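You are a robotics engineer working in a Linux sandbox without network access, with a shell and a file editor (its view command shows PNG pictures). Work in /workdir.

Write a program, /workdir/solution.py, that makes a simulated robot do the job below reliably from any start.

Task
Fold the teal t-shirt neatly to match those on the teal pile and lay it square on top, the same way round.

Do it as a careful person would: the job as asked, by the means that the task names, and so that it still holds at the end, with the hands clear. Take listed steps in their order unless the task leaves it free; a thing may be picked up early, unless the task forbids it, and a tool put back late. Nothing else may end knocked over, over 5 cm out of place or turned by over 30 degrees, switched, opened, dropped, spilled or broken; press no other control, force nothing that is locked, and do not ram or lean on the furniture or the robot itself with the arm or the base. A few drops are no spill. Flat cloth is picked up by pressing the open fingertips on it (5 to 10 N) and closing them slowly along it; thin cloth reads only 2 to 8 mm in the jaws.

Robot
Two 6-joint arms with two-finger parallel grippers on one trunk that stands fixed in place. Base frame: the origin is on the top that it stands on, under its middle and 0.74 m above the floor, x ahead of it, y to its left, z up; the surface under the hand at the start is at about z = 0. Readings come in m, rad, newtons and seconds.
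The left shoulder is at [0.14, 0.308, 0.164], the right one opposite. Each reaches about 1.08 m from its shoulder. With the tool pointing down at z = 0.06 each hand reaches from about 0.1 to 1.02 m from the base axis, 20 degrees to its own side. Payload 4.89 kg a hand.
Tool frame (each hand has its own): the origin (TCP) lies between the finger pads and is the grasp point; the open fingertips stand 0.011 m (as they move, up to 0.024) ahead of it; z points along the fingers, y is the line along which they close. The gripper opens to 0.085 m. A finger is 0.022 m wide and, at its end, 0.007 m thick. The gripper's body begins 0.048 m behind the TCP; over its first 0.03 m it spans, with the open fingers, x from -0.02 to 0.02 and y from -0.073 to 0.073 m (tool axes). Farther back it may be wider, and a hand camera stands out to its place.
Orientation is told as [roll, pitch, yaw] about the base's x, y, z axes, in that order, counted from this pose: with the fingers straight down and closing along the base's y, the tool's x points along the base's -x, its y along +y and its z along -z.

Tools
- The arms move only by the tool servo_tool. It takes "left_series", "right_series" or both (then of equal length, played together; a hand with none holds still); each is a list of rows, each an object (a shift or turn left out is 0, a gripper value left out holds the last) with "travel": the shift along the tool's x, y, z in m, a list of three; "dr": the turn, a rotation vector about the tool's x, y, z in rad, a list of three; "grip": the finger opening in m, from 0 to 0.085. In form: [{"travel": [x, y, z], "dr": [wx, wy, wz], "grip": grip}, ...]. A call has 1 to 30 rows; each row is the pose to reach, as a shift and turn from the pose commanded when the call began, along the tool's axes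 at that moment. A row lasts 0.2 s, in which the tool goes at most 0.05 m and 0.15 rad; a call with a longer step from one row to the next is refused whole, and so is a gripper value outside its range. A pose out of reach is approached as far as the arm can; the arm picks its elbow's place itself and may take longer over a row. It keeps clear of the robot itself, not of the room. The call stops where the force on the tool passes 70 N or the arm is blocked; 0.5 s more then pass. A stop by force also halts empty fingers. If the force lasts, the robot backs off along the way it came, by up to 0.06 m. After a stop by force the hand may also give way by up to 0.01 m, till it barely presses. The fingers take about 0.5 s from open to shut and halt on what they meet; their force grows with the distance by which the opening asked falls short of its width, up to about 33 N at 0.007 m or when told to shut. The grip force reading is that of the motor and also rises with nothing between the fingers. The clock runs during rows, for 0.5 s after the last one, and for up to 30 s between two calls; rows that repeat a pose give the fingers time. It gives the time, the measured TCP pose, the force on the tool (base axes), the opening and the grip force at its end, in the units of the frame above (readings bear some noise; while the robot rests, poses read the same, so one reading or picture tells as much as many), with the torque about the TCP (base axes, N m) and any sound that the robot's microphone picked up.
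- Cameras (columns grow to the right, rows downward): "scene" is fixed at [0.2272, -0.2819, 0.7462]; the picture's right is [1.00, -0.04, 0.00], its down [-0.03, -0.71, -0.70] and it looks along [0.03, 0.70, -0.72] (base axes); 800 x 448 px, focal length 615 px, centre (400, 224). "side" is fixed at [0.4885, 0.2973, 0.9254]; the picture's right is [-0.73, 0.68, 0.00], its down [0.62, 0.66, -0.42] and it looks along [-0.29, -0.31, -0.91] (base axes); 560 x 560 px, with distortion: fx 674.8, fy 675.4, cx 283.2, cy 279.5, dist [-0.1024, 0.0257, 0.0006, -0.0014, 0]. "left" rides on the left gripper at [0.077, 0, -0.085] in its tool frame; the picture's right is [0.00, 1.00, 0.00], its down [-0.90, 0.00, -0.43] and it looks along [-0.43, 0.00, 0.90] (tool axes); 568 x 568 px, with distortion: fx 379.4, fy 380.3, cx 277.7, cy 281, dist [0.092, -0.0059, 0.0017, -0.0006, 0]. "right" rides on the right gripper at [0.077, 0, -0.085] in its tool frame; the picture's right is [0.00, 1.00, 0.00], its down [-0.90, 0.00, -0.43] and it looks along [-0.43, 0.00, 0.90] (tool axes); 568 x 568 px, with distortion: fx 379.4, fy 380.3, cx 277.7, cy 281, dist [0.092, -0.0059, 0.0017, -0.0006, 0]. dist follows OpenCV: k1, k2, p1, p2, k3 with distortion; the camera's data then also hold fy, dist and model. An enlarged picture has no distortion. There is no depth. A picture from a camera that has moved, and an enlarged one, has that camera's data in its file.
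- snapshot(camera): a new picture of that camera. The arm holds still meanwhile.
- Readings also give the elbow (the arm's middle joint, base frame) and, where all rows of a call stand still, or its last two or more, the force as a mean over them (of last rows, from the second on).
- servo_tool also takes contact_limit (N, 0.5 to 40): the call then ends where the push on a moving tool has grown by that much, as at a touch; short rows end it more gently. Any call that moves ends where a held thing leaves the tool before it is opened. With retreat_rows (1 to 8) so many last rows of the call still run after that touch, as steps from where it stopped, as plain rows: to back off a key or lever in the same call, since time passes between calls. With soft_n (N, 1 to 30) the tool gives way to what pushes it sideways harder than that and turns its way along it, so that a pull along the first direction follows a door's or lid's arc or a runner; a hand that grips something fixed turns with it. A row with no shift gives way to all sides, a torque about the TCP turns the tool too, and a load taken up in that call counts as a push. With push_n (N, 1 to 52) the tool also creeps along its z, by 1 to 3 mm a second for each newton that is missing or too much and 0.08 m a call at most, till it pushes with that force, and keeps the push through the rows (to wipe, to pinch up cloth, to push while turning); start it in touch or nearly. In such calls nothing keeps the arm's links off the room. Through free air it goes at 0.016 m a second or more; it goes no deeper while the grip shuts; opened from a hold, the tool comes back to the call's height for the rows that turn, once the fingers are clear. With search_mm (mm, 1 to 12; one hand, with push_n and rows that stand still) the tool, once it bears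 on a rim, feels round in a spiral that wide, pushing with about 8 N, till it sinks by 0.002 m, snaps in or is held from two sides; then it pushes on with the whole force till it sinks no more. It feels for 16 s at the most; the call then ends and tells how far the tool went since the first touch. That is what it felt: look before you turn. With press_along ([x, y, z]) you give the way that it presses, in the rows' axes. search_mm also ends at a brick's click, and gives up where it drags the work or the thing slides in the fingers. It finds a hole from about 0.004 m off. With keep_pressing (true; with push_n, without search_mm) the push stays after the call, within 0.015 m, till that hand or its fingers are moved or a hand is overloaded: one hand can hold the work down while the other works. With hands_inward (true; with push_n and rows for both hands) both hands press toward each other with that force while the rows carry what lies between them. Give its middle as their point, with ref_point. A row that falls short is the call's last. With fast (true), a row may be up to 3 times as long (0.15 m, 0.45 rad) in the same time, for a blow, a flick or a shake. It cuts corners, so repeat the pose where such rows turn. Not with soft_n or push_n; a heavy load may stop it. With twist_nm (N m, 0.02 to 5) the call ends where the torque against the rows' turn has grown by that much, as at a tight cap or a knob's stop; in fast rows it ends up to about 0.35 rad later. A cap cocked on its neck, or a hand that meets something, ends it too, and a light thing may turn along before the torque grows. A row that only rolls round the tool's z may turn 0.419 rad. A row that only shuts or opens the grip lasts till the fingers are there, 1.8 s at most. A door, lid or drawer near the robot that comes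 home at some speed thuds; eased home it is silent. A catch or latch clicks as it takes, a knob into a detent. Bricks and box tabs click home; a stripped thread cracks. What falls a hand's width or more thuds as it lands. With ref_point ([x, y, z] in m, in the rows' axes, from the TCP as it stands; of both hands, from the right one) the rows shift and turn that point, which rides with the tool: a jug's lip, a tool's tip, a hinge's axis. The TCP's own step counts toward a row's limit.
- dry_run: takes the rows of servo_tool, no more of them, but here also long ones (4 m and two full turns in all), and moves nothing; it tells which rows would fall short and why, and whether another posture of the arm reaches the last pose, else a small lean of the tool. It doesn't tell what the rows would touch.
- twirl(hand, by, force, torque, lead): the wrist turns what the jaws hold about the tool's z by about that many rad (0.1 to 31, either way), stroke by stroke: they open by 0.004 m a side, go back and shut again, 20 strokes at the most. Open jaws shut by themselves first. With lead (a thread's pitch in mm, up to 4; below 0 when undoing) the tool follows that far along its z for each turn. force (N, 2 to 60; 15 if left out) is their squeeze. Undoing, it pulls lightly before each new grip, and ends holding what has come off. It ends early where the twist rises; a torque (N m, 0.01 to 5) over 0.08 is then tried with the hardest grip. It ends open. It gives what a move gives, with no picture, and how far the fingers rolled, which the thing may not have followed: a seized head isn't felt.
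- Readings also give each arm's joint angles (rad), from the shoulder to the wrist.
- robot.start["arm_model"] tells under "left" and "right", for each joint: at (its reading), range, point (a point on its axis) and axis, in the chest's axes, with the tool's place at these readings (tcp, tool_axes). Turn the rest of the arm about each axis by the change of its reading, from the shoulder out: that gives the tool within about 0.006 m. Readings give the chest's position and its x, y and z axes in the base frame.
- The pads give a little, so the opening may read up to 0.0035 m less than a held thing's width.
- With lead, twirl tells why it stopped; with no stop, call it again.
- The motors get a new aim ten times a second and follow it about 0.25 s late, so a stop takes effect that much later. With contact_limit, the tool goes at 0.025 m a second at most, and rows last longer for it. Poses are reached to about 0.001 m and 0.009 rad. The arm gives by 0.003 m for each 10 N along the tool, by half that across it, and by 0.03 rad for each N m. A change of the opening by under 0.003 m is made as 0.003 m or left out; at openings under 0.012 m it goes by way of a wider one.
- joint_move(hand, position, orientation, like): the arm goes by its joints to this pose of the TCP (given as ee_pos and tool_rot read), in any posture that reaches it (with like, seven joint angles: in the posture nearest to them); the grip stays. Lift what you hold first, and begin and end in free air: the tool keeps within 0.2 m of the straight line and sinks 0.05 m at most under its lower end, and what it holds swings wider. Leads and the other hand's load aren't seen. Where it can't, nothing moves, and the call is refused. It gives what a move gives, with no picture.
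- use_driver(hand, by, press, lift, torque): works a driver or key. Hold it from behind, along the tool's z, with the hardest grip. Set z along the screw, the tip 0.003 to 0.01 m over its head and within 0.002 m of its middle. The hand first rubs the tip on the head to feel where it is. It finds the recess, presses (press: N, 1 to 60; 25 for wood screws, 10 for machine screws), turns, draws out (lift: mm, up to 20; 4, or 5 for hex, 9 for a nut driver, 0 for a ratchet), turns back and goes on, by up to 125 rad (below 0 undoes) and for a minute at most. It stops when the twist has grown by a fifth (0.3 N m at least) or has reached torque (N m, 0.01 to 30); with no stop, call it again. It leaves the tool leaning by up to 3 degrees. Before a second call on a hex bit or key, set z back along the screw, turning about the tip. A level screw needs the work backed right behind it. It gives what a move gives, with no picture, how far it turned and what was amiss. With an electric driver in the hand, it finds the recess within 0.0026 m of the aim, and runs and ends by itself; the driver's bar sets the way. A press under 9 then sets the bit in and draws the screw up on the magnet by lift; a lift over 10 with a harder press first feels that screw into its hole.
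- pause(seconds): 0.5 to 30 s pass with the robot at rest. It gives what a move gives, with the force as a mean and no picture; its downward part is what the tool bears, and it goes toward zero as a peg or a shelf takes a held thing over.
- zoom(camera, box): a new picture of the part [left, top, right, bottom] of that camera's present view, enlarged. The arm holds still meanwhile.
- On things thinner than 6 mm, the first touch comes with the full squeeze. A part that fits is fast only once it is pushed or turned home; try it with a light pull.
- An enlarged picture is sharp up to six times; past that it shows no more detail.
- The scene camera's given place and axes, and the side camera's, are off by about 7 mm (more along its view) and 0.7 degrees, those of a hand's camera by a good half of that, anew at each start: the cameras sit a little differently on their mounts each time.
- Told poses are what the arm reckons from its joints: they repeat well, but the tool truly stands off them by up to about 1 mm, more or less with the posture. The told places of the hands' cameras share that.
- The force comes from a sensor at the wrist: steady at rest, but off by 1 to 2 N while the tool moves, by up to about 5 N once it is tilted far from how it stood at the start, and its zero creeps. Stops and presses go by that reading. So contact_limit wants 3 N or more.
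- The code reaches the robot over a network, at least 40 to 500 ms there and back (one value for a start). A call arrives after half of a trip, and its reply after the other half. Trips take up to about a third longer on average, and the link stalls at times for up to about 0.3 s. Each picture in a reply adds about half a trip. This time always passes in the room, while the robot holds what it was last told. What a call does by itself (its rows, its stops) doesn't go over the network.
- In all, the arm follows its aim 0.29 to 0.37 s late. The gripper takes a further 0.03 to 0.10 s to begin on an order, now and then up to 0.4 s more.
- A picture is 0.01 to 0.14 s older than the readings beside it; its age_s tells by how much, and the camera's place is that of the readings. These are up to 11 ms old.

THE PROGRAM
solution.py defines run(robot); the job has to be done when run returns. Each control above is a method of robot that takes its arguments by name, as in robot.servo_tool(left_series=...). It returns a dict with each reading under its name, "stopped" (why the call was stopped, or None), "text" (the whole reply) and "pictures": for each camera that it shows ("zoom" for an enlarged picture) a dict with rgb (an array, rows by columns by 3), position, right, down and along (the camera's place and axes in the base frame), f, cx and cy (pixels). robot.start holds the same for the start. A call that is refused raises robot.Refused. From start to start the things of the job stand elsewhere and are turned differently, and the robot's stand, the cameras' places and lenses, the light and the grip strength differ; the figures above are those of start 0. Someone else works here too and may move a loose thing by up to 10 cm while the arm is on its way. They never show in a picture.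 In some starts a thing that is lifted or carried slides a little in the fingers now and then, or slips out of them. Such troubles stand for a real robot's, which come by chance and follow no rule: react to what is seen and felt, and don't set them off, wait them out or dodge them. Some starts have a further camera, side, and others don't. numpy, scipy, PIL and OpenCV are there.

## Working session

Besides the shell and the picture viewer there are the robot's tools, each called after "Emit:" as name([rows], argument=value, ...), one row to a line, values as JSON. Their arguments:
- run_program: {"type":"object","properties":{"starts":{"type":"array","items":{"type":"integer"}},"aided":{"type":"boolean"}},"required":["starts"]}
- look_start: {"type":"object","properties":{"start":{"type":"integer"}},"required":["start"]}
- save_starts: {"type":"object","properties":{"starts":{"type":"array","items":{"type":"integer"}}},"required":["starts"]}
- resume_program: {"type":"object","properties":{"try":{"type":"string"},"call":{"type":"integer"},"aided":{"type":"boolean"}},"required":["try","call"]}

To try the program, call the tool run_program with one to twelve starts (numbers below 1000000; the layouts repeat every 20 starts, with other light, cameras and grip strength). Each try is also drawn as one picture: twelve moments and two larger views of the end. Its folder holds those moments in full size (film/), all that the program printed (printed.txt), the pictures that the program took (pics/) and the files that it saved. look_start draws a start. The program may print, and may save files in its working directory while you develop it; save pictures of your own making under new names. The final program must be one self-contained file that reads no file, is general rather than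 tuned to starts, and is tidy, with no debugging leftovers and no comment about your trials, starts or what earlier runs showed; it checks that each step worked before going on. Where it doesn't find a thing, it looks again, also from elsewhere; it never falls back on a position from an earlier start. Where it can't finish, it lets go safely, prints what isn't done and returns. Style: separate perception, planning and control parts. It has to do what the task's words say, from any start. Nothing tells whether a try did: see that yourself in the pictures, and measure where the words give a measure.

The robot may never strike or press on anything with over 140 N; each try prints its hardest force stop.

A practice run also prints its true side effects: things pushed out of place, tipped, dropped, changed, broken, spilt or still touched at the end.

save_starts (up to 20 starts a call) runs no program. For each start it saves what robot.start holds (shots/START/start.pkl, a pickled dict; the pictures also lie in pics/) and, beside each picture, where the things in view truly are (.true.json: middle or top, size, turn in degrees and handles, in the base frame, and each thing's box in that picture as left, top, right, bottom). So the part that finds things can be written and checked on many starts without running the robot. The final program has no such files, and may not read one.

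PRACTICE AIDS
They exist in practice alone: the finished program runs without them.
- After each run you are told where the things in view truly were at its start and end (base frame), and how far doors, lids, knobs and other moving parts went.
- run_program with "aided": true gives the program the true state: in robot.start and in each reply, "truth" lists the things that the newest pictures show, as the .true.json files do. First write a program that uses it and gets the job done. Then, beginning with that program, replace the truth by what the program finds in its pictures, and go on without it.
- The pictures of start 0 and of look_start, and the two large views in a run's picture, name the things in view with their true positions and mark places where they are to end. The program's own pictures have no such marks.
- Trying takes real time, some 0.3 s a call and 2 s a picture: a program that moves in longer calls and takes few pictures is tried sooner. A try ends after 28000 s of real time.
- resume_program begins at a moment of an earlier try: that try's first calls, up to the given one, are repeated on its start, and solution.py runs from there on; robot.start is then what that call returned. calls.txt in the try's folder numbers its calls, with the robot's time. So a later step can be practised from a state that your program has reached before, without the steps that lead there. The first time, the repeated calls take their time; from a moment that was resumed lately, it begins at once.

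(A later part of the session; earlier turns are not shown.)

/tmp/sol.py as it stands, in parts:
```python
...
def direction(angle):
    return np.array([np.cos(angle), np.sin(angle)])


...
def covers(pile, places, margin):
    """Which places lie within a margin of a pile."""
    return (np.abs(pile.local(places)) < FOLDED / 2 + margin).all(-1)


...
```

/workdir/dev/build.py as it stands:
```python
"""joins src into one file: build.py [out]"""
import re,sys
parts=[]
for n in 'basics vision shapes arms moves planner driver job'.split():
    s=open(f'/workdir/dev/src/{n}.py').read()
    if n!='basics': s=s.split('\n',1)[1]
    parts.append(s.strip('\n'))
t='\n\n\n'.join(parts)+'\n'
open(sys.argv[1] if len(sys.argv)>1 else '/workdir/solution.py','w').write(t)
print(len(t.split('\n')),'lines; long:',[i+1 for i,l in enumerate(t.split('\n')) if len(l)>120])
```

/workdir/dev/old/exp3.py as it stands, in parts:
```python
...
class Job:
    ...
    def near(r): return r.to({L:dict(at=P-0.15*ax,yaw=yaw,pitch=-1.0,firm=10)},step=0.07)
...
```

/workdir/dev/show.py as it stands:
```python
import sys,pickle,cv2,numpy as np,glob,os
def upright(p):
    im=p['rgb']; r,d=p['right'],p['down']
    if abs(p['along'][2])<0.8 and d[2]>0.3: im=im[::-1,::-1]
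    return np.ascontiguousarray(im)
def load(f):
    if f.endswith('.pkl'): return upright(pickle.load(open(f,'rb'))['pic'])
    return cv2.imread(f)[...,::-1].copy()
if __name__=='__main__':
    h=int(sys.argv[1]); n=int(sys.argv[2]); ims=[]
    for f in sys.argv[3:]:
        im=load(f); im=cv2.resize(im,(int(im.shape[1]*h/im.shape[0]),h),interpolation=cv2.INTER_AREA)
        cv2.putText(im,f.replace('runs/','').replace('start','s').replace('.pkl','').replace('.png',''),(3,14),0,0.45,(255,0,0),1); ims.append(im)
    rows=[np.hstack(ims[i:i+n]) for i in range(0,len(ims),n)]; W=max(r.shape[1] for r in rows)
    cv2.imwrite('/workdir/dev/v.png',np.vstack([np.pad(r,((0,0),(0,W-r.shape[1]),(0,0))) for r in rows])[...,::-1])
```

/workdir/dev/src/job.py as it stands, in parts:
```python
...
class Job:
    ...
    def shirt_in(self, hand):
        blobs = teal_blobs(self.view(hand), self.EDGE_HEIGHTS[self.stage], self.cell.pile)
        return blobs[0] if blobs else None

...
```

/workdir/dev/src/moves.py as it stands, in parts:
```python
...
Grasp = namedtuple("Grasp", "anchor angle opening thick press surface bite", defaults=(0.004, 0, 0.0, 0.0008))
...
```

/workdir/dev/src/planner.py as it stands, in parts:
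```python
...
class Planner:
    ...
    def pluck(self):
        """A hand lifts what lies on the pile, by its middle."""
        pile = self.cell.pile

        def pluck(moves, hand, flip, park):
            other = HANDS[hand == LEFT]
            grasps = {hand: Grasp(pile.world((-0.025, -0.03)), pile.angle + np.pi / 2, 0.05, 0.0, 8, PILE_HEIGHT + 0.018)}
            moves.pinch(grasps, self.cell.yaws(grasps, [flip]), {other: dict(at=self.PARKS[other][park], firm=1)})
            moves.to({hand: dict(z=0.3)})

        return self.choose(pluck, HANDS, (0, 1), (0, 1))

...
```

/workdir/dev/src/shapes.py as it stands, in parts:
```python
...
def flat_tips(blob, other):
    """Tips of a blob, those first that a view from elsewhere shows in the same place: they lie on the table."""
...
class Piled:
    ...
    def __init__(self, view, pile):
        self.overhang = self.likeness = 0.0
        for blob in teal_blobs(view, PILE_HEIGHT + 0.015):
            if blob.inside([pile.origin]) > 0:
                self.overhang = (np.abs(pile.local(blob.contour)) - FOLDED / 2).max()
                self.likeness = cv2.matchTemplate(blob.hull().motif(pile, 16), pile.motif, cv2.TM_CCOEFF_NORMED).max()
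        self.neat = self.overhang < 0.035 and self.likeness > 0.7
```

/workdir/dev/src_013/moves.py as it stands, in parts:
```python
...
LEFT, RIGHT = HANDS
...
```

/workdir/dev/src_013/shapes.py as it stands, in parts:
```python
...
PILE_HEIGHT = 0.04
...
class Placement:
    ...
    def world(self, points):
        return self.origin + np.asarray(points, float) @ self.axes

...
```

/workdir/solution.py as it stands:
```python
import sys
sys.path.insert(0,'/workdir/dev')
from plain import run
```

```bash
cd /workdir; python dev/piled.py 6 runs/014*/*piled.pkl; for r in runs/014*; do echo "== $r"; grep -E 'SETBACK|!!|mismatch|# piled|# crease|# bundle stage [23]|END|ABORT|peek' $r/log.txt | cut -c1-150; done
```

```text
== runs/014_start300
start 300 {'tmax': 300, 'setbacks': 2, 'peek': True, 'why': 0.008} 03:16:53
     !! STOP stopped in row 22 (left hand): the force on the tool changed by as much as was asked; the commanded pose now lies on the row's line, as f
  # crease [0.005, 0.001, 0.002, 0.009, 0.019] True [0.616, -0.097, 1.565, 1.0]
  # bundle stage 2 [0.511, 0.142, 1.584, 0.937] [0.214, 0.484] True False ink False
  # bundle stage 3 [0.513, 0.027, 1.555, 0.92] [0.218, 0.254] False True ink False
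  # piled True 0.009 0.9819999933242798
END stage 4 t 139.3 setbacks 0
  plan peek cost 15 margin 0.038 (0.27,0.12,0.5,'left',0) cpu 25.3
  plan peek cost 17 margin 0.042 (0.27,0.12,0.5,'right',1) cpu 25.7
== runs/014_start303
start 303 {'tmax': 300, 'setbacks': 2, 'peek': True, 'why': 0.008} 03:16:51
     !! STOP stopped in row 21 (left hand): the force on the tool changed by as much as was asked; the commanded pose now lies on the row's line, as f
  # crease [0.007, 0.001, 0.014, 0.003, 0.009] True [0.567, -0.094, 1.591, 1.0]
  # bundle stage 2 [0.456, 0.145, 1.607, 0.919] [0.216, 0.477] True False ink False
  # bundle stage 3 [0.457, 0.031, 1.601, 0.926] [0.213, 0.249] False True ink False
  # piled True 0.003 0.9710000157356262
END stage 4 t 155.0 setbacks 0
  plan peek cost 20 margin 0.037 (0.27,0.12,0.5,'right',1) cpu 24.7
  plan peek cost 15 margin 0.053 (0.27,0.12,0.5,'right',1) cpu 25.1
== runs/014_start304
start 304 {'tmax': 300, 'setbacks': 2, 'peek': True, 'why': 0.008} 03:17:39
     !! STOP stopped in row 22 (left hand): the force on the tool changed by as much as was asked; the commanded pose now lies on the row's line, as f
  # crease [0.005, 0.005, 0.007, 0.016, 0.026] True [0.612, -0.098, 1.542, 1.0]
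  # bundle stage 2 [0.524, 0.138, 1.621, 0.912] [0.22, 0.483] True False ink False
  # bundle stage 3 [0.529, 0.026, 1.626, 0.925] [0.217, 0.254] False True ink False
  # piled True 0.006 0.9800000190734863
END stage 4 t 137.3 setbacks 0
  plan peek cost 19 margin 0.022 (0.27,0.12,0.5,'left',0) cpu 23.2
  plan peek cost 17 margin 0.050 (0.27,0.12,0.5,'right',1) cpu 23.6
== runs/014_start305
start 305 {'tmax': 300, 'setbacks': 2, 'peek': True, 'why': 0.008} 03:16:53
     !! STOP stopped in row 22 (left hand): the force on the tool changed by as much as was asked; the commanded pose now lies on the row's line, as f
  # crease [0.005, 0.002, 0.006, 0.008, 0.009] True [0.569, -0.118, 1.604, 1.0]
  # bundle stage 2 [0.463, 0.114, 1.655, 0.934] [0.224, 0.468] True False ink False
  # bundle stage 3 [0.471, 0.004, 1.669, 0.923] [0.225, 0.248] False True ink False
  # piled True 0.022 0.9440000057220459
END stage 4 t 157.4 setbacks 0
  plan peek cost 20 margin 0.030 (0.27,0.12,0.5,'right',1) cpu 24.9
  plan peek cost 15 margin 0.066 (0.27,0.12,0.5,'right',1) cpu 25.2
== runs/014_start306
start 306 {'tmax': 300, 'setbacks': 2, 'peek': True, 'why': 0.008} 03:16:53
     !! STOP stopped in row 22 (left hand): the force on the tool changed by as much as was asked; the commanded pose now lies on the row's line, as f
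  # crease [0.012, 0.001, 0.009, 0.005, 0.014] True [0.627, -0.018, 1.608, 1.0]
  # bundle stage 2 [0.521, 0.214, 1.698, 0.926] [0.22, 0.478] True False ink False
  # bundle stage 3 [0.532, 0.105, 1.693, 0.892] [0.23, 0.253] False True ink False
  # piled True 0.012 0.9800000190734863
END stage 4 t 168.0 setbacks 0
  plan peek cost 14 margin 0.031 (0.27,0.12,0.5,'left',0) cpu 24.6
  plan peek cost 17 margin 0.040 (0.27,0.12,0.5,'right',1) cpu 24.9
== runs/014_start308
start 308 {'tmax': 300, 'setbacks': 2, 'peek': True, 'why': 0.008} 03:17:38
     !! STOP stopped in row 23 (left hand): the force on the tool changed by as much as was asked; the commanded pose now lies on the row's line, as f
  # crease [0.005, 0.002, 0.005, 0.007, 0.018] True [0.622, -0.102, 1.589, 1.0]
  # bundle stage 2 [0.511, 0.137, 1.6, 0.924] [0.216, 0.482] True False ink False
  # bundle stage 3 [0.51, 0.022, 1.586, 0.904] [0.22, 0.256] False True ink False
  # piled True 0.004 0.9810000061988831
END stage 4 t 151.5 setbacks 0
  plan peek cost 16 margin 0.026 (0.27,0.12,0.5,'right',1) cpu 24.5
peek the arms have no room
== runs/014_start310
start 310 {'tmax': 300, 'setbacks': 2, 'peek': True, 'why': 0.008} 03:17:39
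     !! STOP stopped in row 23 (left hand): the force on the tool changed by as much as was asked; the commanded pose now lies on the row's line, as f
  # crease [0.015, 0.008, 0.027, 0.001, 0.006] True [0.579, -0.021, 1.632, 1.0]
  # bundle stage 2 [0.456, 0.221, 1.658, 0.888] [0.226, 0.475] True False ink False
  # bundle stage 3 [0.466, 0.11, 1.603, 0.923] [0.222, 0.249] False True ink False
  # piled True 0.011 0.9710000157356262
END stage 4 t 139.8 setbacks 0
  plan peek cost 19 margin 0.028 (0.27,0.12,0.5,'left',0) cpu 24.7
  plan peek cost 56 margin 0.007 (0.27,0.12,0.5,'left',1) cpu 25.1
== runs/014_start311
start 311 {'tmax': 300, 'setbacks': 2, 'peek': True, 'why': 0.008} 03:17:39
     !! STOP stopped in row 22 (left hand): the force on the tool changed by as much as was asked; the commanded pose now lies on the row's line, as f
  # crease [0.007, 0.004, 0.003, 0.01, 0.011] True [0.617, -0.126, 1.585, 1.0]
  # bundle stage 2 [0.507, 0.116, 1.598, 0.906] [0.219, 0.481] True False ink False
  # bundle stage 3 [0.508, 0.002, 1.539, 0.904] [0.221, 0.258] False True ink False
  # piled True 0.012 0.9810000061988831
END stage 4 t 163.1 setbacks 0
  plan peek cost 20 margin 0.038 (0.27,0.12,0.5,'right',1) cpu 24.6
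  plan peek cost 50 margin 0.002 (0.27,0.2,0.5,'right',1) cpu 25.0
== runs/014_start312
start 312 {'tmax': 300, 'setbacks': 2, 'peek': True, 'why': 0.008} 03:16:52
     !! STOP stopped in row 22 (left hand): the force on the tool changed by as much as was asked; the commanded pose now lies on the row's line, as f
  # crease [0.005, 0.001, 0.004, 0.017, 0.021] True [0.568, -0.123, 1.552, 1.0]
  # bundle stage 2 [0.468, 0.117, 1.574, 0.928] [0.212, 0.478] True False ink False
  # bundle stage 3 [0.468, 0.0, 1.568, 0.913] [0.214, 0.243] False True ink False
  # piled True 0.01 0.9789999723434448
END stage 4 t 140.4 setbacks 0
  plan peek cost 17 margin 0.021 (0.27,0.12,0.5,'right',1) cpu 25.8
  plan peek cost 15 margin 0.073 (0.27,0.12,0.5,'right',1) cpu 26.2
== runs/014_start315
start 315 {'tmax': 300, 'setbacks': 2, 'peek': True, 'why': 0.008} 03:17:41
     !! STOP stopped in row 24 (left hand): the force on the tool changed by as much as was asked; the commanded pose now lies on the row's line, as f
  # crease [0.007, 0.004, 0.007, 0.008, 0.015] True [0.615, -0.12, 1.587, 1.0]
  # bundle stage 2 [0.513, 0.113, 1.662, 0.92] [0.218, 0.479] True False ink False
  # bundle stage 3 [0.519, 0.002, 1.636, 0.921] [0.221, 0.255] False True ink False
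  # piled True 0.015 0.9259999990463257
END stage 4 t 143.5 setbacks 0
  plan peek cost 15 margin 0.065 (0.27,0.12,0.5,'left',0) cpu 19.3
  plan peek cost 17 margin 0.034 (0.27,0.12,0.5,'right',1) cpu 19.6
== runs/014_start316
start 316 {'tmax': 300, 'setbacks': 2, 'peek': True, 'why': 0.008} 03:17:36
     !! STOP stopped in row 19 (left hand): the force on the tool changed by as much as was asked; the commanded pose now lies on the row's line, as f
  # crease [0.003, 0.008, 0.012, 0.012, 0.021] True [0.562, -0.09, 1.534, 1.0]
  # bundle stage 2 [0.466, 0.147, 1.543, 0.934] [0.206, 0.486] True False ink False
  # bundle stage 3 [0.462, 0.028, 1.57, 0.944] [0.208, 0.24] False True ink False
  # piled True 0.013 0.9800000190734863
END stage 4 t 134.8 setbacks 0
  plan peek cost 16 margin 0.024 (0.27,0.12,0.5,'left',0) cpu 24.5
  plan peek cost 18 margin 0.029 (0.27,0.12,0.5,'right',1) cpu 24.9
== runs/014_start317
start 317 {'tmax': 300, 'setbacks': 2, 'peek': True, 'why': 0.008} 03:16:50
     !! STOP stopped in row 21 (left hand): the force on the tool changed by as much as was asked; the commanded pose now lies on the row's line, as f
  # crease [0.003, 0.001, 0.003, 0.013, 0.018] True [0.616, -0.09, 1.558, 1.0]
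  # bundle stage 2 [0.519, 0.149, 1.601, 0.931] [0.215, 0.478] True False ink False
  # bundle stage 3 [0.522, 0.039, 1.589, 0.93] [0.213, 0.256] False True ink False
  # piled True 0.007 0.9829999804496765
END stage 4 t 156.3 setbacks 0
  plan peek cost 15 margin 0.039 (0.27,0.12,0.5,'left',0) cpu 19.5
peek the arms have no room
```

View /workdir/dev/v.png

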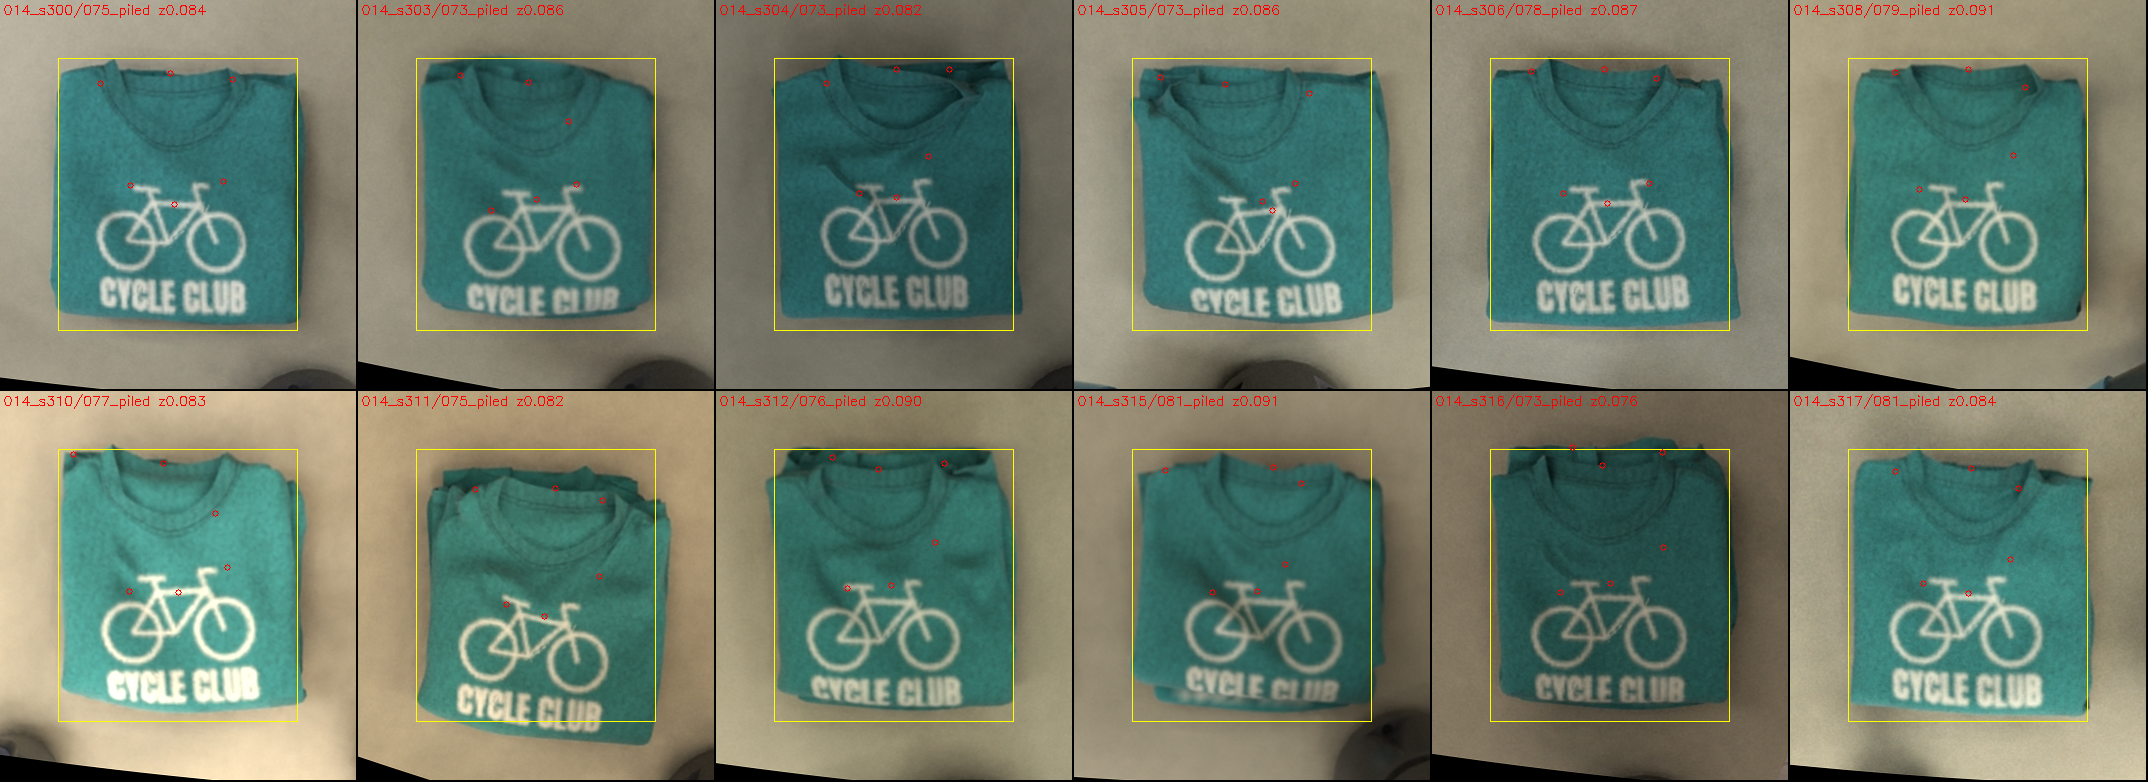

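```bash
cd /workdir; grep -A40 'plan fold_hem' runs/014_start311/log.txt | cut -c1-260; tail -6 runs/014_start305/log.txt | cut -c1-260; python dev/show.py 350 6 runs/014_start3{00,04,05,06,12,15}/*oblique.pkl
```

```text
  plan fold_hem cost 61 margin 0.003 (0,0.45,-1,0,0) l0.0..-0.1 r-0.5..-0.5 cpu 16.3
      why right 42-42/45 [0.42, -0.12, 0.05, 0.0, -0.4, 0.03, 0.04] room 0.003 slack 0.46 wall 0.238 pile 0.003(9) between 0.024 (10,10)
[52 servo] 4s n8 sim 9.5 t=116.2 l [0.569,0.358,0.134] [-0.1,0.0,0.0] F[0.3,0.4,-0.1] o0.0399 r [0.414,0.34,0.131] [-0.1,-0.5,0.0] F[-0.3,-0.3,1.4] o0.0399
[53 snaps] 2s near {centre: [0.505,0.103,0.007],top_z: 0.026,own_corners: [[0.43,0.331,0.012],[0.535,0.331,0.006],[0.47,0.0,0.013],[0.56,-0.019,0.019]],lies_open: 0.54,neck: [0.506,-0.113,0.002]}
[54 snaps] 2s near {centre: [0.505,0.103,0.007],top_z: 0.026,own_corners: [[0.43,0.331,0.012],[0.535,0.331,0.006],[0.47,0.0,0.013],[0.56,-0.019,0.019]],lies_open: 0.54,neck: [0.506,-0.113,0.002]}
[55 servo] 15s n4 sim 3.6 t=119.8 l [0.568,0.358,0.028] [-0.1,0.0,0.0] F[0.3,-0.1,0.2] o0.0399 r [0.415,0.341,0.026] [-0.1,-0.5,0.0] F[-0.3,-1.6,6.2] o0.0399
[56 servo] 35s n11 sim 3.0 t=122.8 l [0.569,0.34,0.027] [-0.2,-0.0,0.0] F[0.4,2.8,7.1] o0.0043 r [0.414,0.323,0.028] [-0.2,-0.5,0.0] F[-0.8,2.5,9.1] o0.0043
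[57 servo] 57s n15 sim 4.0 t=126.8 l [0.582,-0.082,0.043] [0.4,-0.1,0.0] F[-0.8,-0.2,1.3] o0.0033 r [0.419,-0.075,0.044] [0.4,-0.5,0.0] F[-0.2,-0.8,2.0] o0.0036
[58 servo] 26s n7 sim 2.3 t=129.1 l [0.583,-0.124,0.1] [-0.0,-0.1,0.0] F[0.3,0.1,-0.5] o0.0403 r [0.42,-0.117,0.101] [-0.0,-0.5,0.0] F[0.2,-0.3,0.7] o0.0403
[59 servo] 3s n6 sim 2.2 t=131.3 l [0.539,-0.004,0.416] [-0.0,0.1,-0.0] F[-0.1,0.0,-0.4] o0.0851 r [0.343,-0.258,0.413] [-0.0,0.2,-0.4] F[-0.1,-0.5,-0.2] o0.0848
[60 snaps] 2s pile {centre: [0.506,0.018,0.012],top_z: 0.04,own_corners: [[0.436,-0.083,0.016],[0.547,-0.082,0.016],[0.469,-0.001,0.011],[0.559,-0.016,0.018]],lies_open: 0.29,neck: [0.508,-0.113,0.002]}
[61 snaps] 2s shirt3 {centre: [0.506,0.018,0.012],top_z: 0.04,own_corners: [[0.436,-0.083,0.016],[0.547,-0.082,0.016],[0.469,-0.001,0.011],[0.559,-0.016,0.018]],lies_open: 0.29,neck: [0.508,-0.113,0.002]}
  # pile [0.289, -0.239, 2.952, 0.886]
  # bundle stage 3 [0.508, 0.002, 1.539, 0.904] [0.221, 0.258] False True ink False
[62 dry_r] 7s every row is in reach
[63 dry_r] 2s every row is in reach
[64 dry_r] 1s every row is in reach
  plan lay_on_pile cost 74 margin 0.008 (0,(0.6,0.45),1,0.4) l-0.5..-0.5 r-0.1..-0.1 cpu 23.9
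      why left 7-13/63 [0.42, -0.09, 0.04, 0.09, -0.5, -0.03, 0.08] room 0.008 slack 0.66 wall 0.247 pile 0.008(9) between 0.030 (10,10)
[65 servo] 3s n6 sim 11.7 t=143.0 l [0.42,-0.086,0.129] [0.1,-0.5,-0.0] F[0.8,1.1,0.6] o0.0756 r [0.581,-0.093,0.125] [0.1,0.0,-0.0] F[0.2,-0.5,0.4] o0.0756
[66 snaps] 1s near {centre: [0.506,0.018,0.012],top_z: 0.04,own_corners: [[0.436,-0.083,0.016],[0.547,-0.082,0.016],[0.469,-0.001,0.011],[0.559,-0.016,0.018]],lies_open: 0.29,neck: [0.508,-0.113,0.002]}
[67 snaps] 2s near {centre: [0.506,0.018,0.012],top_z: 0.04,own_corners: [[0.436,-0.083,0.016],[0.547,-0.082,0.016],[0.469,-0.001,0.011],[0.559,-0.016,0.018]],lies_open: 0.29,neck: [0.508,-0.113,0.002]}
[68 servo] 12s n4 sim 2.5 t=145.5 l [0.419,-0.086,0.024] [0.1,-0.5,-0.0] F[0.4,1.4,4.0] o0.0756 r [0.579,-0.093,0.02] [0.1,-0.1,-0.0] F[0.1,-0.8,2.4] o0.0756
[69 servo] 71s n11 sim 3.1 t=148.6 l [0.416,-0.055,0.031] [0.3,-0.5,-0.0] F[0.9,-1.7,7.0] o0.0073 r [0.58,-0.062,0.03] [0.3,-0.1,-0.0] F[-0.3,-2.2,7.9] o0.0076
[70 servo] 68s n10 sim 2.9 t=151.5 l [0.419,0.099,0.238] [-0.0,-0.5,-0.0] F[1.6,1.0,-0.4] o0.0069 r [0.586,0.094,0.236] [0.0,-0.1,-0.0] F[-0.8,-0.4,-0.2] o0.0073
[71 servo] 73s n15 sim 3.9 t=155.4 l [0.21,-0.132,0.256] [-0.6,-0.5,-1.8] F[-0.5,-0.6,0.2] o0.0069 r [0.177,-0.296,0.255] [-0.6,-0.1,-1.8] F[1.7,0.6,-0.4] o0.0073
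[72 servo] 44s n10 sim 2.9 t=158.3 l [0.377,-0.162,0.083] [-0.5,-0.5,-1.8] F[-0.7,-0.7,1.2] o0.0069 r [0.346,-0.329,0.083] [-0.5,-0.1,-1.8] F[0.0,0.2,1.2] o0.0073
[73 servo] 21s n7 sim 2.3 t=160.6 l [0.425,-0.171,0.14] [-0.0,-0.5,-1.8] F[1.5,0.7,0.1] o0.0396 r [0.393,-0.338,0.14] [-0.0,-0.1,-1.8] F[-0.3,0.4,-0.4] o0.0396
[74 servo] 6s n7 sim 2.5 t=163.1 l [0.537,0.003,0.415] [0.0,0.1,0.0] F[-0.2,-0.2,0.0] o0.0851 r [0.345,-0.258,0.411] [-0.0,0.2,-0.3] F[0.2,0.2,0.2] o0.0851
[75 snaps] 1s piled {centre: [0.276,-0.243,0.053],top_z: 0.082,own_corners: [[0.393,-0.187,0.056],[0.377,-0.301,0.053],[0.288,-0.21,0.053],[0.309,-0.295,0.047]],lies_open: 0.27,neck: [0.39,-0.259,0.057]}
  # piled True 0.012 0.9810000061988831
END stage 4 t 163.1 setbacks 0
  plan peek cost 20 margin 0.038 (0.27,0.12,0.5,'right',1) cpu 24.6
[76 servo] 2s n6 sim 3.0 t=166.1 l [0.5,0.471,0.558] [0.0,-0.1,0.0] F[0.5,0.0,0.1] o0.0851 r [0.526,-0.29,0.13] [-0.0,0.3,-0.2] F[-0.2,-0.7,0.3] o0.0851
[77 snaps] 1s oblique {centre: [0.276,-0.243,0.053],top_z: 0.082,own_corners: [[0.393,-0.187,0.056],[0.377,-0.301,0.053],[0.288,-0.21,0.053],[0.309,-0.295,0.047]],lies_open: 0.27,neck: [0.39,-0.259,0.057]}
[78 dry_r] 1s every row is in reach
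  plan peek cost 50 margin 0.002 (0.27,0.2,0.5,'right',1) cpu 25.0
      why right 4-5/6 [0.24, -0.51, 0.21, 0.0, 0.2, -1.76, 0.08] room 0.002 slack 0.21 wall 0.374 pile 0.220(9) between 0.270 (4,3)
[79 servo] 2s n6 sim 3.1 t=169.2 l [0.499,0.471,0.559] [0.0,-0.2,-0.0] F[0.4,0.1,-0.1] o0.0851 r [0.239,-0.506,0.211] [0.0,0.2,-1.8] F[0.1,0.0,0.0] o0.0851
[80 snaps] 1s oblique {centre: [0.276,-0.243,0.053],top_z: 0.082,own_corners: [[0.393,-0.187,0.056],[0.377,-0.301,0.053],[0.288,-0.21,0.053],[0.309,-0.295,0.047]],lies_open: 0.27,neck: [0.39,-0.259,0.057]}
  plan peek cost 20 margin 0.030 (0.27,0.12,0.5,'right',1) cpu 24.9
[74 servo] 4s n6 sim 3.8 t=161.2 l [0.502,0.47,0.559] [0.0,-0.1,0.0] F[0.0,-0.5,-0.1] o0.0852 r [0.477,-0.438,0.129] [0.0,0.3,-0.2] F[0.4,0.3,0.4] o0.0852
[75 snaps] 2s oblique {centre: [0.295,-0.416,0.056],top_z: 0.086,own_corners: [[0.413,-0.332,0.062],[0.389,-0.465,0.047],[0.286,-0.425,0.057],[0.309,-0.447,0.047]],lies_open: 0.28,neck: [0.402,-0.39,0.049]}
  plan peek cost 15 margin 0.066 (0.27,0.12,0.5,'right',1) cpu 25.2
[76 servo] 10s n6 sim 3.0 t=164.2 l [0.501,0.47,0.56] [0.0,-0.2,-0.0] F[-0.3,0.1,0.1] o0.0852 r [0.272,-0.683,0.13] [0.0,0.5,-1.7] F[1.0,0.0,-0.4] o0.0852
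[77 snaps] 4s oblique {centre: [0.295,-0.416,0.056],top_z: 0.086,own_corners: [[0.413,-0.332,0.062],[0.389,-0.465,0.047],[0.286,-0.425,0.057],[0.309,-0.447,0.047]],lies_open: 0.28,neck: [0.402,-0.39,0.049]}
```

View /workdir/dev/v.png

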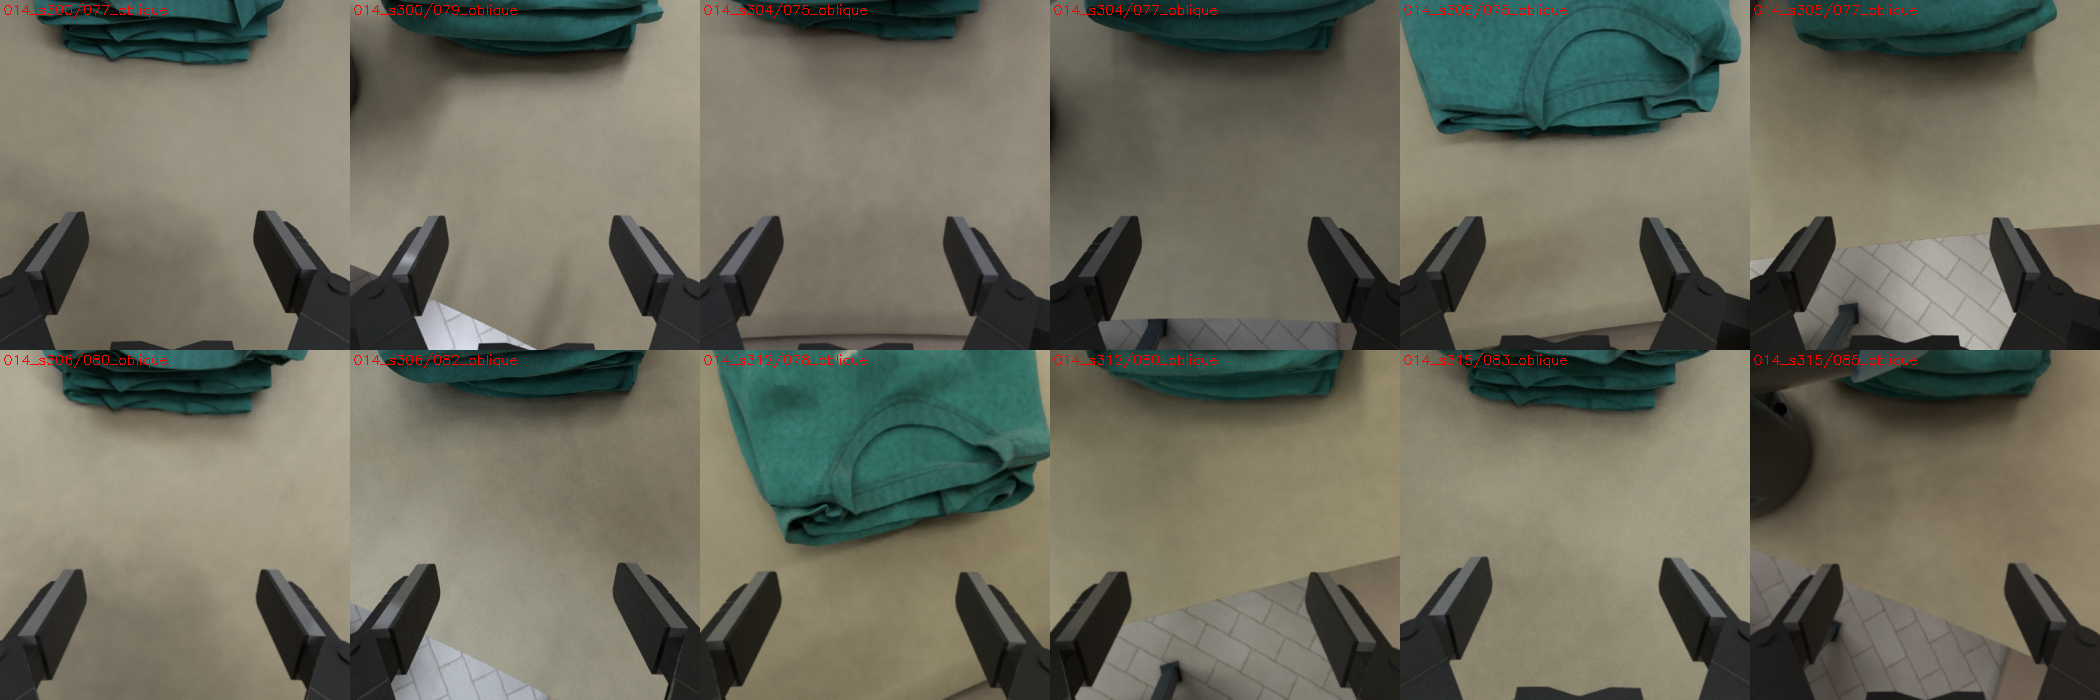

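View /workdir/runs/014_start305/film.png

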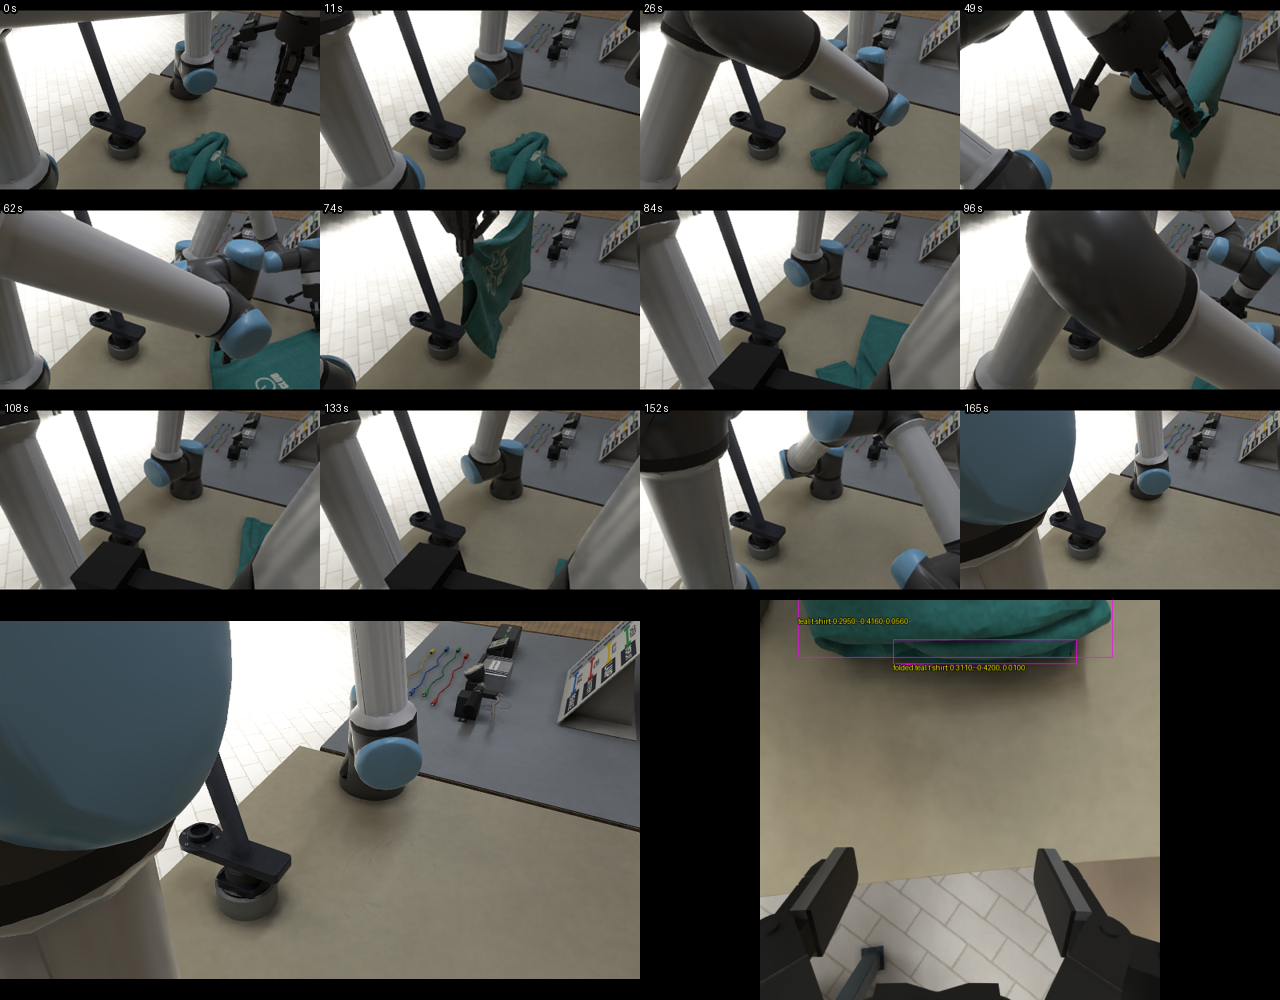

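```bash
cd /workdir; ls runs/014_start305/film; cat runs/014_start305/printed.txt; tail -12 runs/014_start305/calls.txt | cut -c1-300; grep -A14 'plan lay_on' runs/014_start305/log.txt | cut -c1-200
```

```text
00_0s.png
01_11s.png
02_26s.png
03_49s.png
04_62s.png
05_74s.png
06_84s.png
07_96s.png
08_108s.png
09_133s.png
10_152s.png
11_165s.png
The shirt lies folded on the pile.
66 139.0 s servo_tool
67 142.1 s servo_tool
68 145.1 s servo_tool
69 149.2 s servo_tool
70 152.1 s servo_tool
71 154.5 s servo_tool
72 157.4 s servo_tool
73 157.7 s snapshot
74 161.2 s servo_tool
75 161.5 s snapshot
76 164.2 s servo_tool
77 164.5 s snapshot
  plan lay_on_pile cost 93 margin 0.016 (0,(0.4,0.45),1,0.6) l-0.6..-0.7 r-0.1..-0.5 cpu 24.1
[63 servo] 3s n6 sim 11.8 t=136.3 l [0.393,-0.099,0.128] [0.1,-0.6,0.1] F[-0.2,1.3,0.0] o0.0756 r [0.556,-0.084,0.125] [0.1,-0.1,0.1] F[-0.1,-0.3,0.1] o0.0756
[64 snaps] 1s near {centre: [0.468,0.015,0.012],top_z: 0.038,own_corners: [[0.396,-0.108,0.01],[0.527,-0.074,0.011],[0.459,-0.021,0.011],[0.517,-0.007,0.017]],lies_open: 0.3,neck: [0.462,-0.112,0.002]
[65 snaps] 2s near {centre: [0.468,0.015,0.012],top_z: 0.038,own_corners: [[0.396,-0.108,0.01],[0.527,-0.074,0.011],[0.459,-0.021,0.011],[0.517,-0.007,0.017]],lies_open: 0.3,neck: [0.462,-0.112,0.002]
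[66 servo] 10s n4 sim 2.7 t=139.0 l [0.392,-0.099,0.023] [0.1,-0.6,0.1] F[-0.7,0.2,2.1] o0.0756 r [0.556,-0.084,0.02] [0.1,-0.1,0.1] F[-0.4,-0.3,2.3] o0.0759
[67 servo] 58s n11 sim 3.1 t=142.1 l [0.382,-0.069,0.03] [0.3,-0.7,0.1] F[0.4,-2.5,10.0] o0.0069 r [0.55,-0.053,0.032] [0.3,-0.2,0.1] F[-0.9,-2.3,8.0] o0.0075
[68 servo] 67s n10 sim 3.0 t=145.1 l [0.368,0.084,0.235] [0.0,-0.7,0.1] F[-0.4,0.8,-0.5] o0.0063 r [0.535,0.1,0.235] [-0.0,-0.2,0.1] F[-0.8,-0.4,-0.9] o0.0072
[69 servo] 85s n16 sim 4.1 t=149.2 l [0.216,-0.304,0.254] [-0.4,-0.7,-1.7] F[0.8,-0.8,0.9] o0.006 r [0.195,-0.466,0.254] [-0.4,-0.5,-1.7] F[1.0,1.6,0.3] o0.0072
[70 servo] 56s n10 sim 2.9 t=152.1 l [0.388,-0.322,0.079] [-0.5,-0.7,-1.7] F[-0.2,-1.8,1.7] o0.006 r [0.369,-0.486,0.081] [-0.4,-0.5,-1.7] F[0.4,1.6,0.9] o0.0072
[71 servo] 30s n7 sim 2.4 t=154.5 l [0.436,-0.326,0.136] [-0.0,-0.7,-1.7] F[0.0,0.6,0.7] o0.0405 r [0.416,-0.494,0.139] [0.0,-0.3,-1.7] F[0.0,-0.4,-0.1] o0.0396
[72 servo] 3s n9 sim 2.9 t=157.4 l [0.501,0.006,0.413] [0.0,0.1,0.0] F[-0.4,-0.8,-0.6] o0.0852 r [0.359,-0.408,0.409] [-0.0,0.2,-0.0] F[0.3,0.0,-0.1] o0.0852
[73 snaps] 2s piled {centre: [0.295,-0.416,0.056],top_z: 0.086,own_corners: [[0.413,-0.332,0.062],[0.389,-0.465,0.047],[0.286,-0.425,0.057],[0.309,-0.447,0.047]],lies_open: 0.28,neck: [0.402,-0.39,0.0
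  # piled True 0.022 0.9440000057220459
END stage 4 t 157.4 setbacks 0
  plan peek cost 20 margin 0.030 (0.27,0.12,0.5,'right',1) cpu 24.9
```

```bash
cd /workdir; cat > dev/piletrack.py <<'E'
import sys,pickle,glob
for r in sys.argv[1:]:
    last=None
    for f in sorted(glob.glob(r+'/*.pkl')):
        t=[(s['centre'],s['yaw']) for s in pickle.load(open(f,'rb'))['truth'] or [] if s['name'].startswith('folded')]
        if t and t!=last: print(f,t); last=t
E
python dev/piletrack.py runs/014_start311; ls runs/014_start311/film; python dev/show.py 520 3 runs/014_start311/06[0167]*.pkl runs/014_start311/07[57]*.pkl
```

```text
runs/014_start311/002_cal.pkl [([0.292, -0.238, 0.031], -99.0), ([0.3, -0.254, 0.01], -102.0)]
runs/014_start311/075_piled.pkl [([0.304, -0.237, 0.031], -93.0), ([0.301, -0.253, 0.01], -101.0)]
00_0s.png
01_11s.png
02_26s.png
03_47s.png
04_62s.png
05_78s.png
06_88s.png
07_102s.png
08_116s.png
09_140s.png
10_158s.png
11_170s.png
```

View /workdir/dev/v.png

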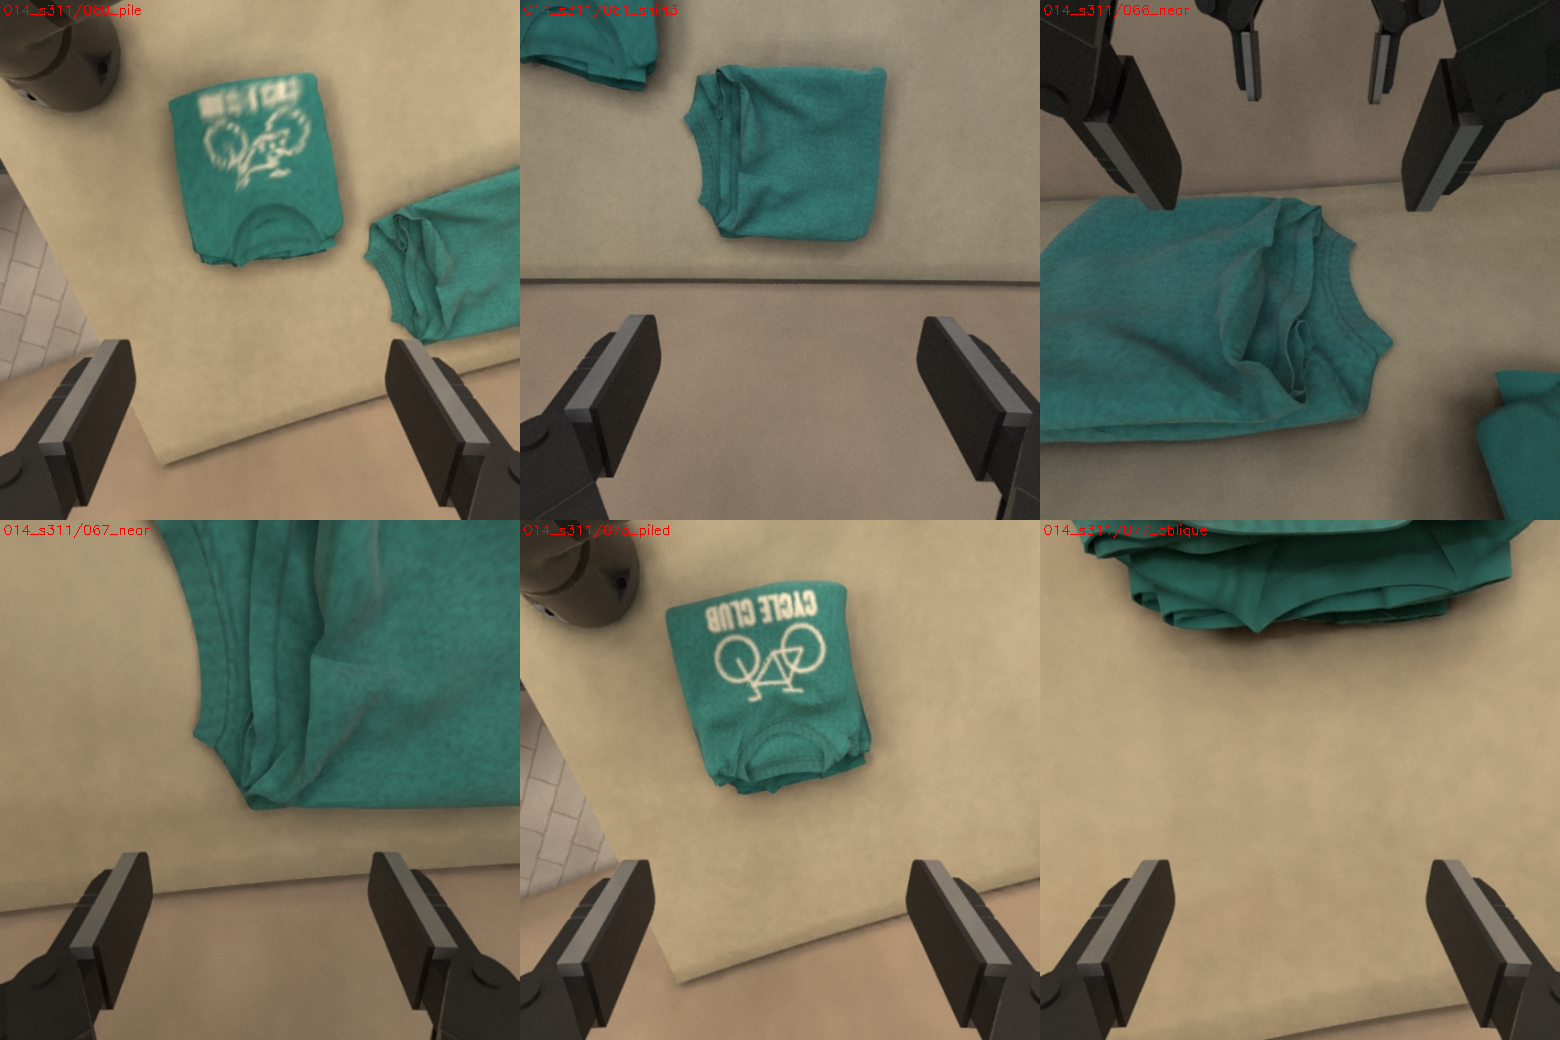

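```bash
cd /workdir; python dev/build.py /tmp/s.py; awk 'length>120 {print FILENAME": "FNR": "$0}' dev/src/*.py
```

```text
1456 lines; long: [952, 1038, 1114, 1353]
dev/src/job.py: 103:         tips = [tip for tip in flat_tips(blob, self.shirt_in(LEFT) or blob) if not covers(self.cell.pile, tip.place, 0.04)]
dev/src/planner.py: 121:         grasps = {RIGHT: Grasp(tip.place - 0.022 * direction(tip.angle) - 0.025 * direction(across), across, 0.05, 0.006)}
dev/src/planner.py: 207:         grasps = {LEFT: Grasp(near.hem.world(hem), outward, 0.04), RIGHT: Grasp(near.sleeve.world(sleeve), outward, 0.04)}
dev/src/planner.py: 283:             grasps = {hand: Grasp(pile.world((-0.025, -0.03)), pile.angle + np.pi / 2, 0.05, 0.0, 8, PILE_HEIGHT + 0.018)}
```

```bash
cd /workdir; python - <<'E'
def rep(p,a,b):
    s=open(p).read(); assert s.count(a)==1,(p,a); open(p,'w').write(s.replace(a,b))
rep('dev/src/job.py','''        tips = [tip for tip in flat_tips(blob, self.shirt_in(LEFT) or blob) if not covers(self.cell.pile, tip.place, 0.04)]
''','''        tips = flat_tips(blob, self.shirt_in(LEFT) or blob)
        tips = [tip for tip in tips if not covers(self.cell.pile, tip.place, 0.04)]
''')
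rep('dev/src/planner.py','''        grasps = {RIGHT: Grasp(tip.place - 0.022 * direction(tip.angle) - 0.025 * direction(across), across, 0.05, 0.006)}
''','''        anchor = tip.place - 0.022 * direction(tip.angle) - 0.025 * direction(across)
        grasps = {RIGHT: Grasp(anchor, across, 0.05, 0.006)}
''')
rep('dev/src/planner.py','''        grasps = {LEFT: Grasp(near.hem.world(hem), outward, 0.04), RIGHT: Grasp(near.sleeve.world(sleeve), outward, 0.04)}
''','''        grasps = {LEFT: Grasp(near.hem.world(hem), outward, 0.04),
                  RIGHT: Grasp(near.sleeve.world(sleeve), outward, 0.04)}
''')
rep('dev/src/planner.py','''        pile = self.cell.pile

        def pluck(moves, hand, flip, park):
            other = HANDS[hand == LEFT]
            grasps = {hand: Grasp(pile.world((-0.025, -0.03)), pile.angle + np.pi / 2, 0.05, 0.0, 8, PILE_HEIGHT + 0.018)}
''','''        pile = self.cell.pile
        grasp = Grasp(pile.world((-0.025, -0.03)), pile.angle + np.pi / 2, 0.05, 0.0, 8, PILE_HEIGHT + 0.018)

        def pluck(moves, hand, flip, park):
            grasps, other = {hand: grasp}, HANDS[hand == LEFT]
''')
rep('dev/src/shapes.py','self.likeness > 0.7','self.likeness > 0.75')
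E
python dev/build.py; cp -r dev/src dev/src_015; python -c "import solution; print(solution.run)"; grep -n "^from\|^import" solution.py
```

```text
1459 lines; long: []
<function run at 0x7f39a7a284a0>
8:import itertools
9:import re
10:from collections import namedtuple
12:import cv2
13:import numpy as np
14:from scipy import ndimage, optimize
15:from scipy.spatial.transform import Rotation
```

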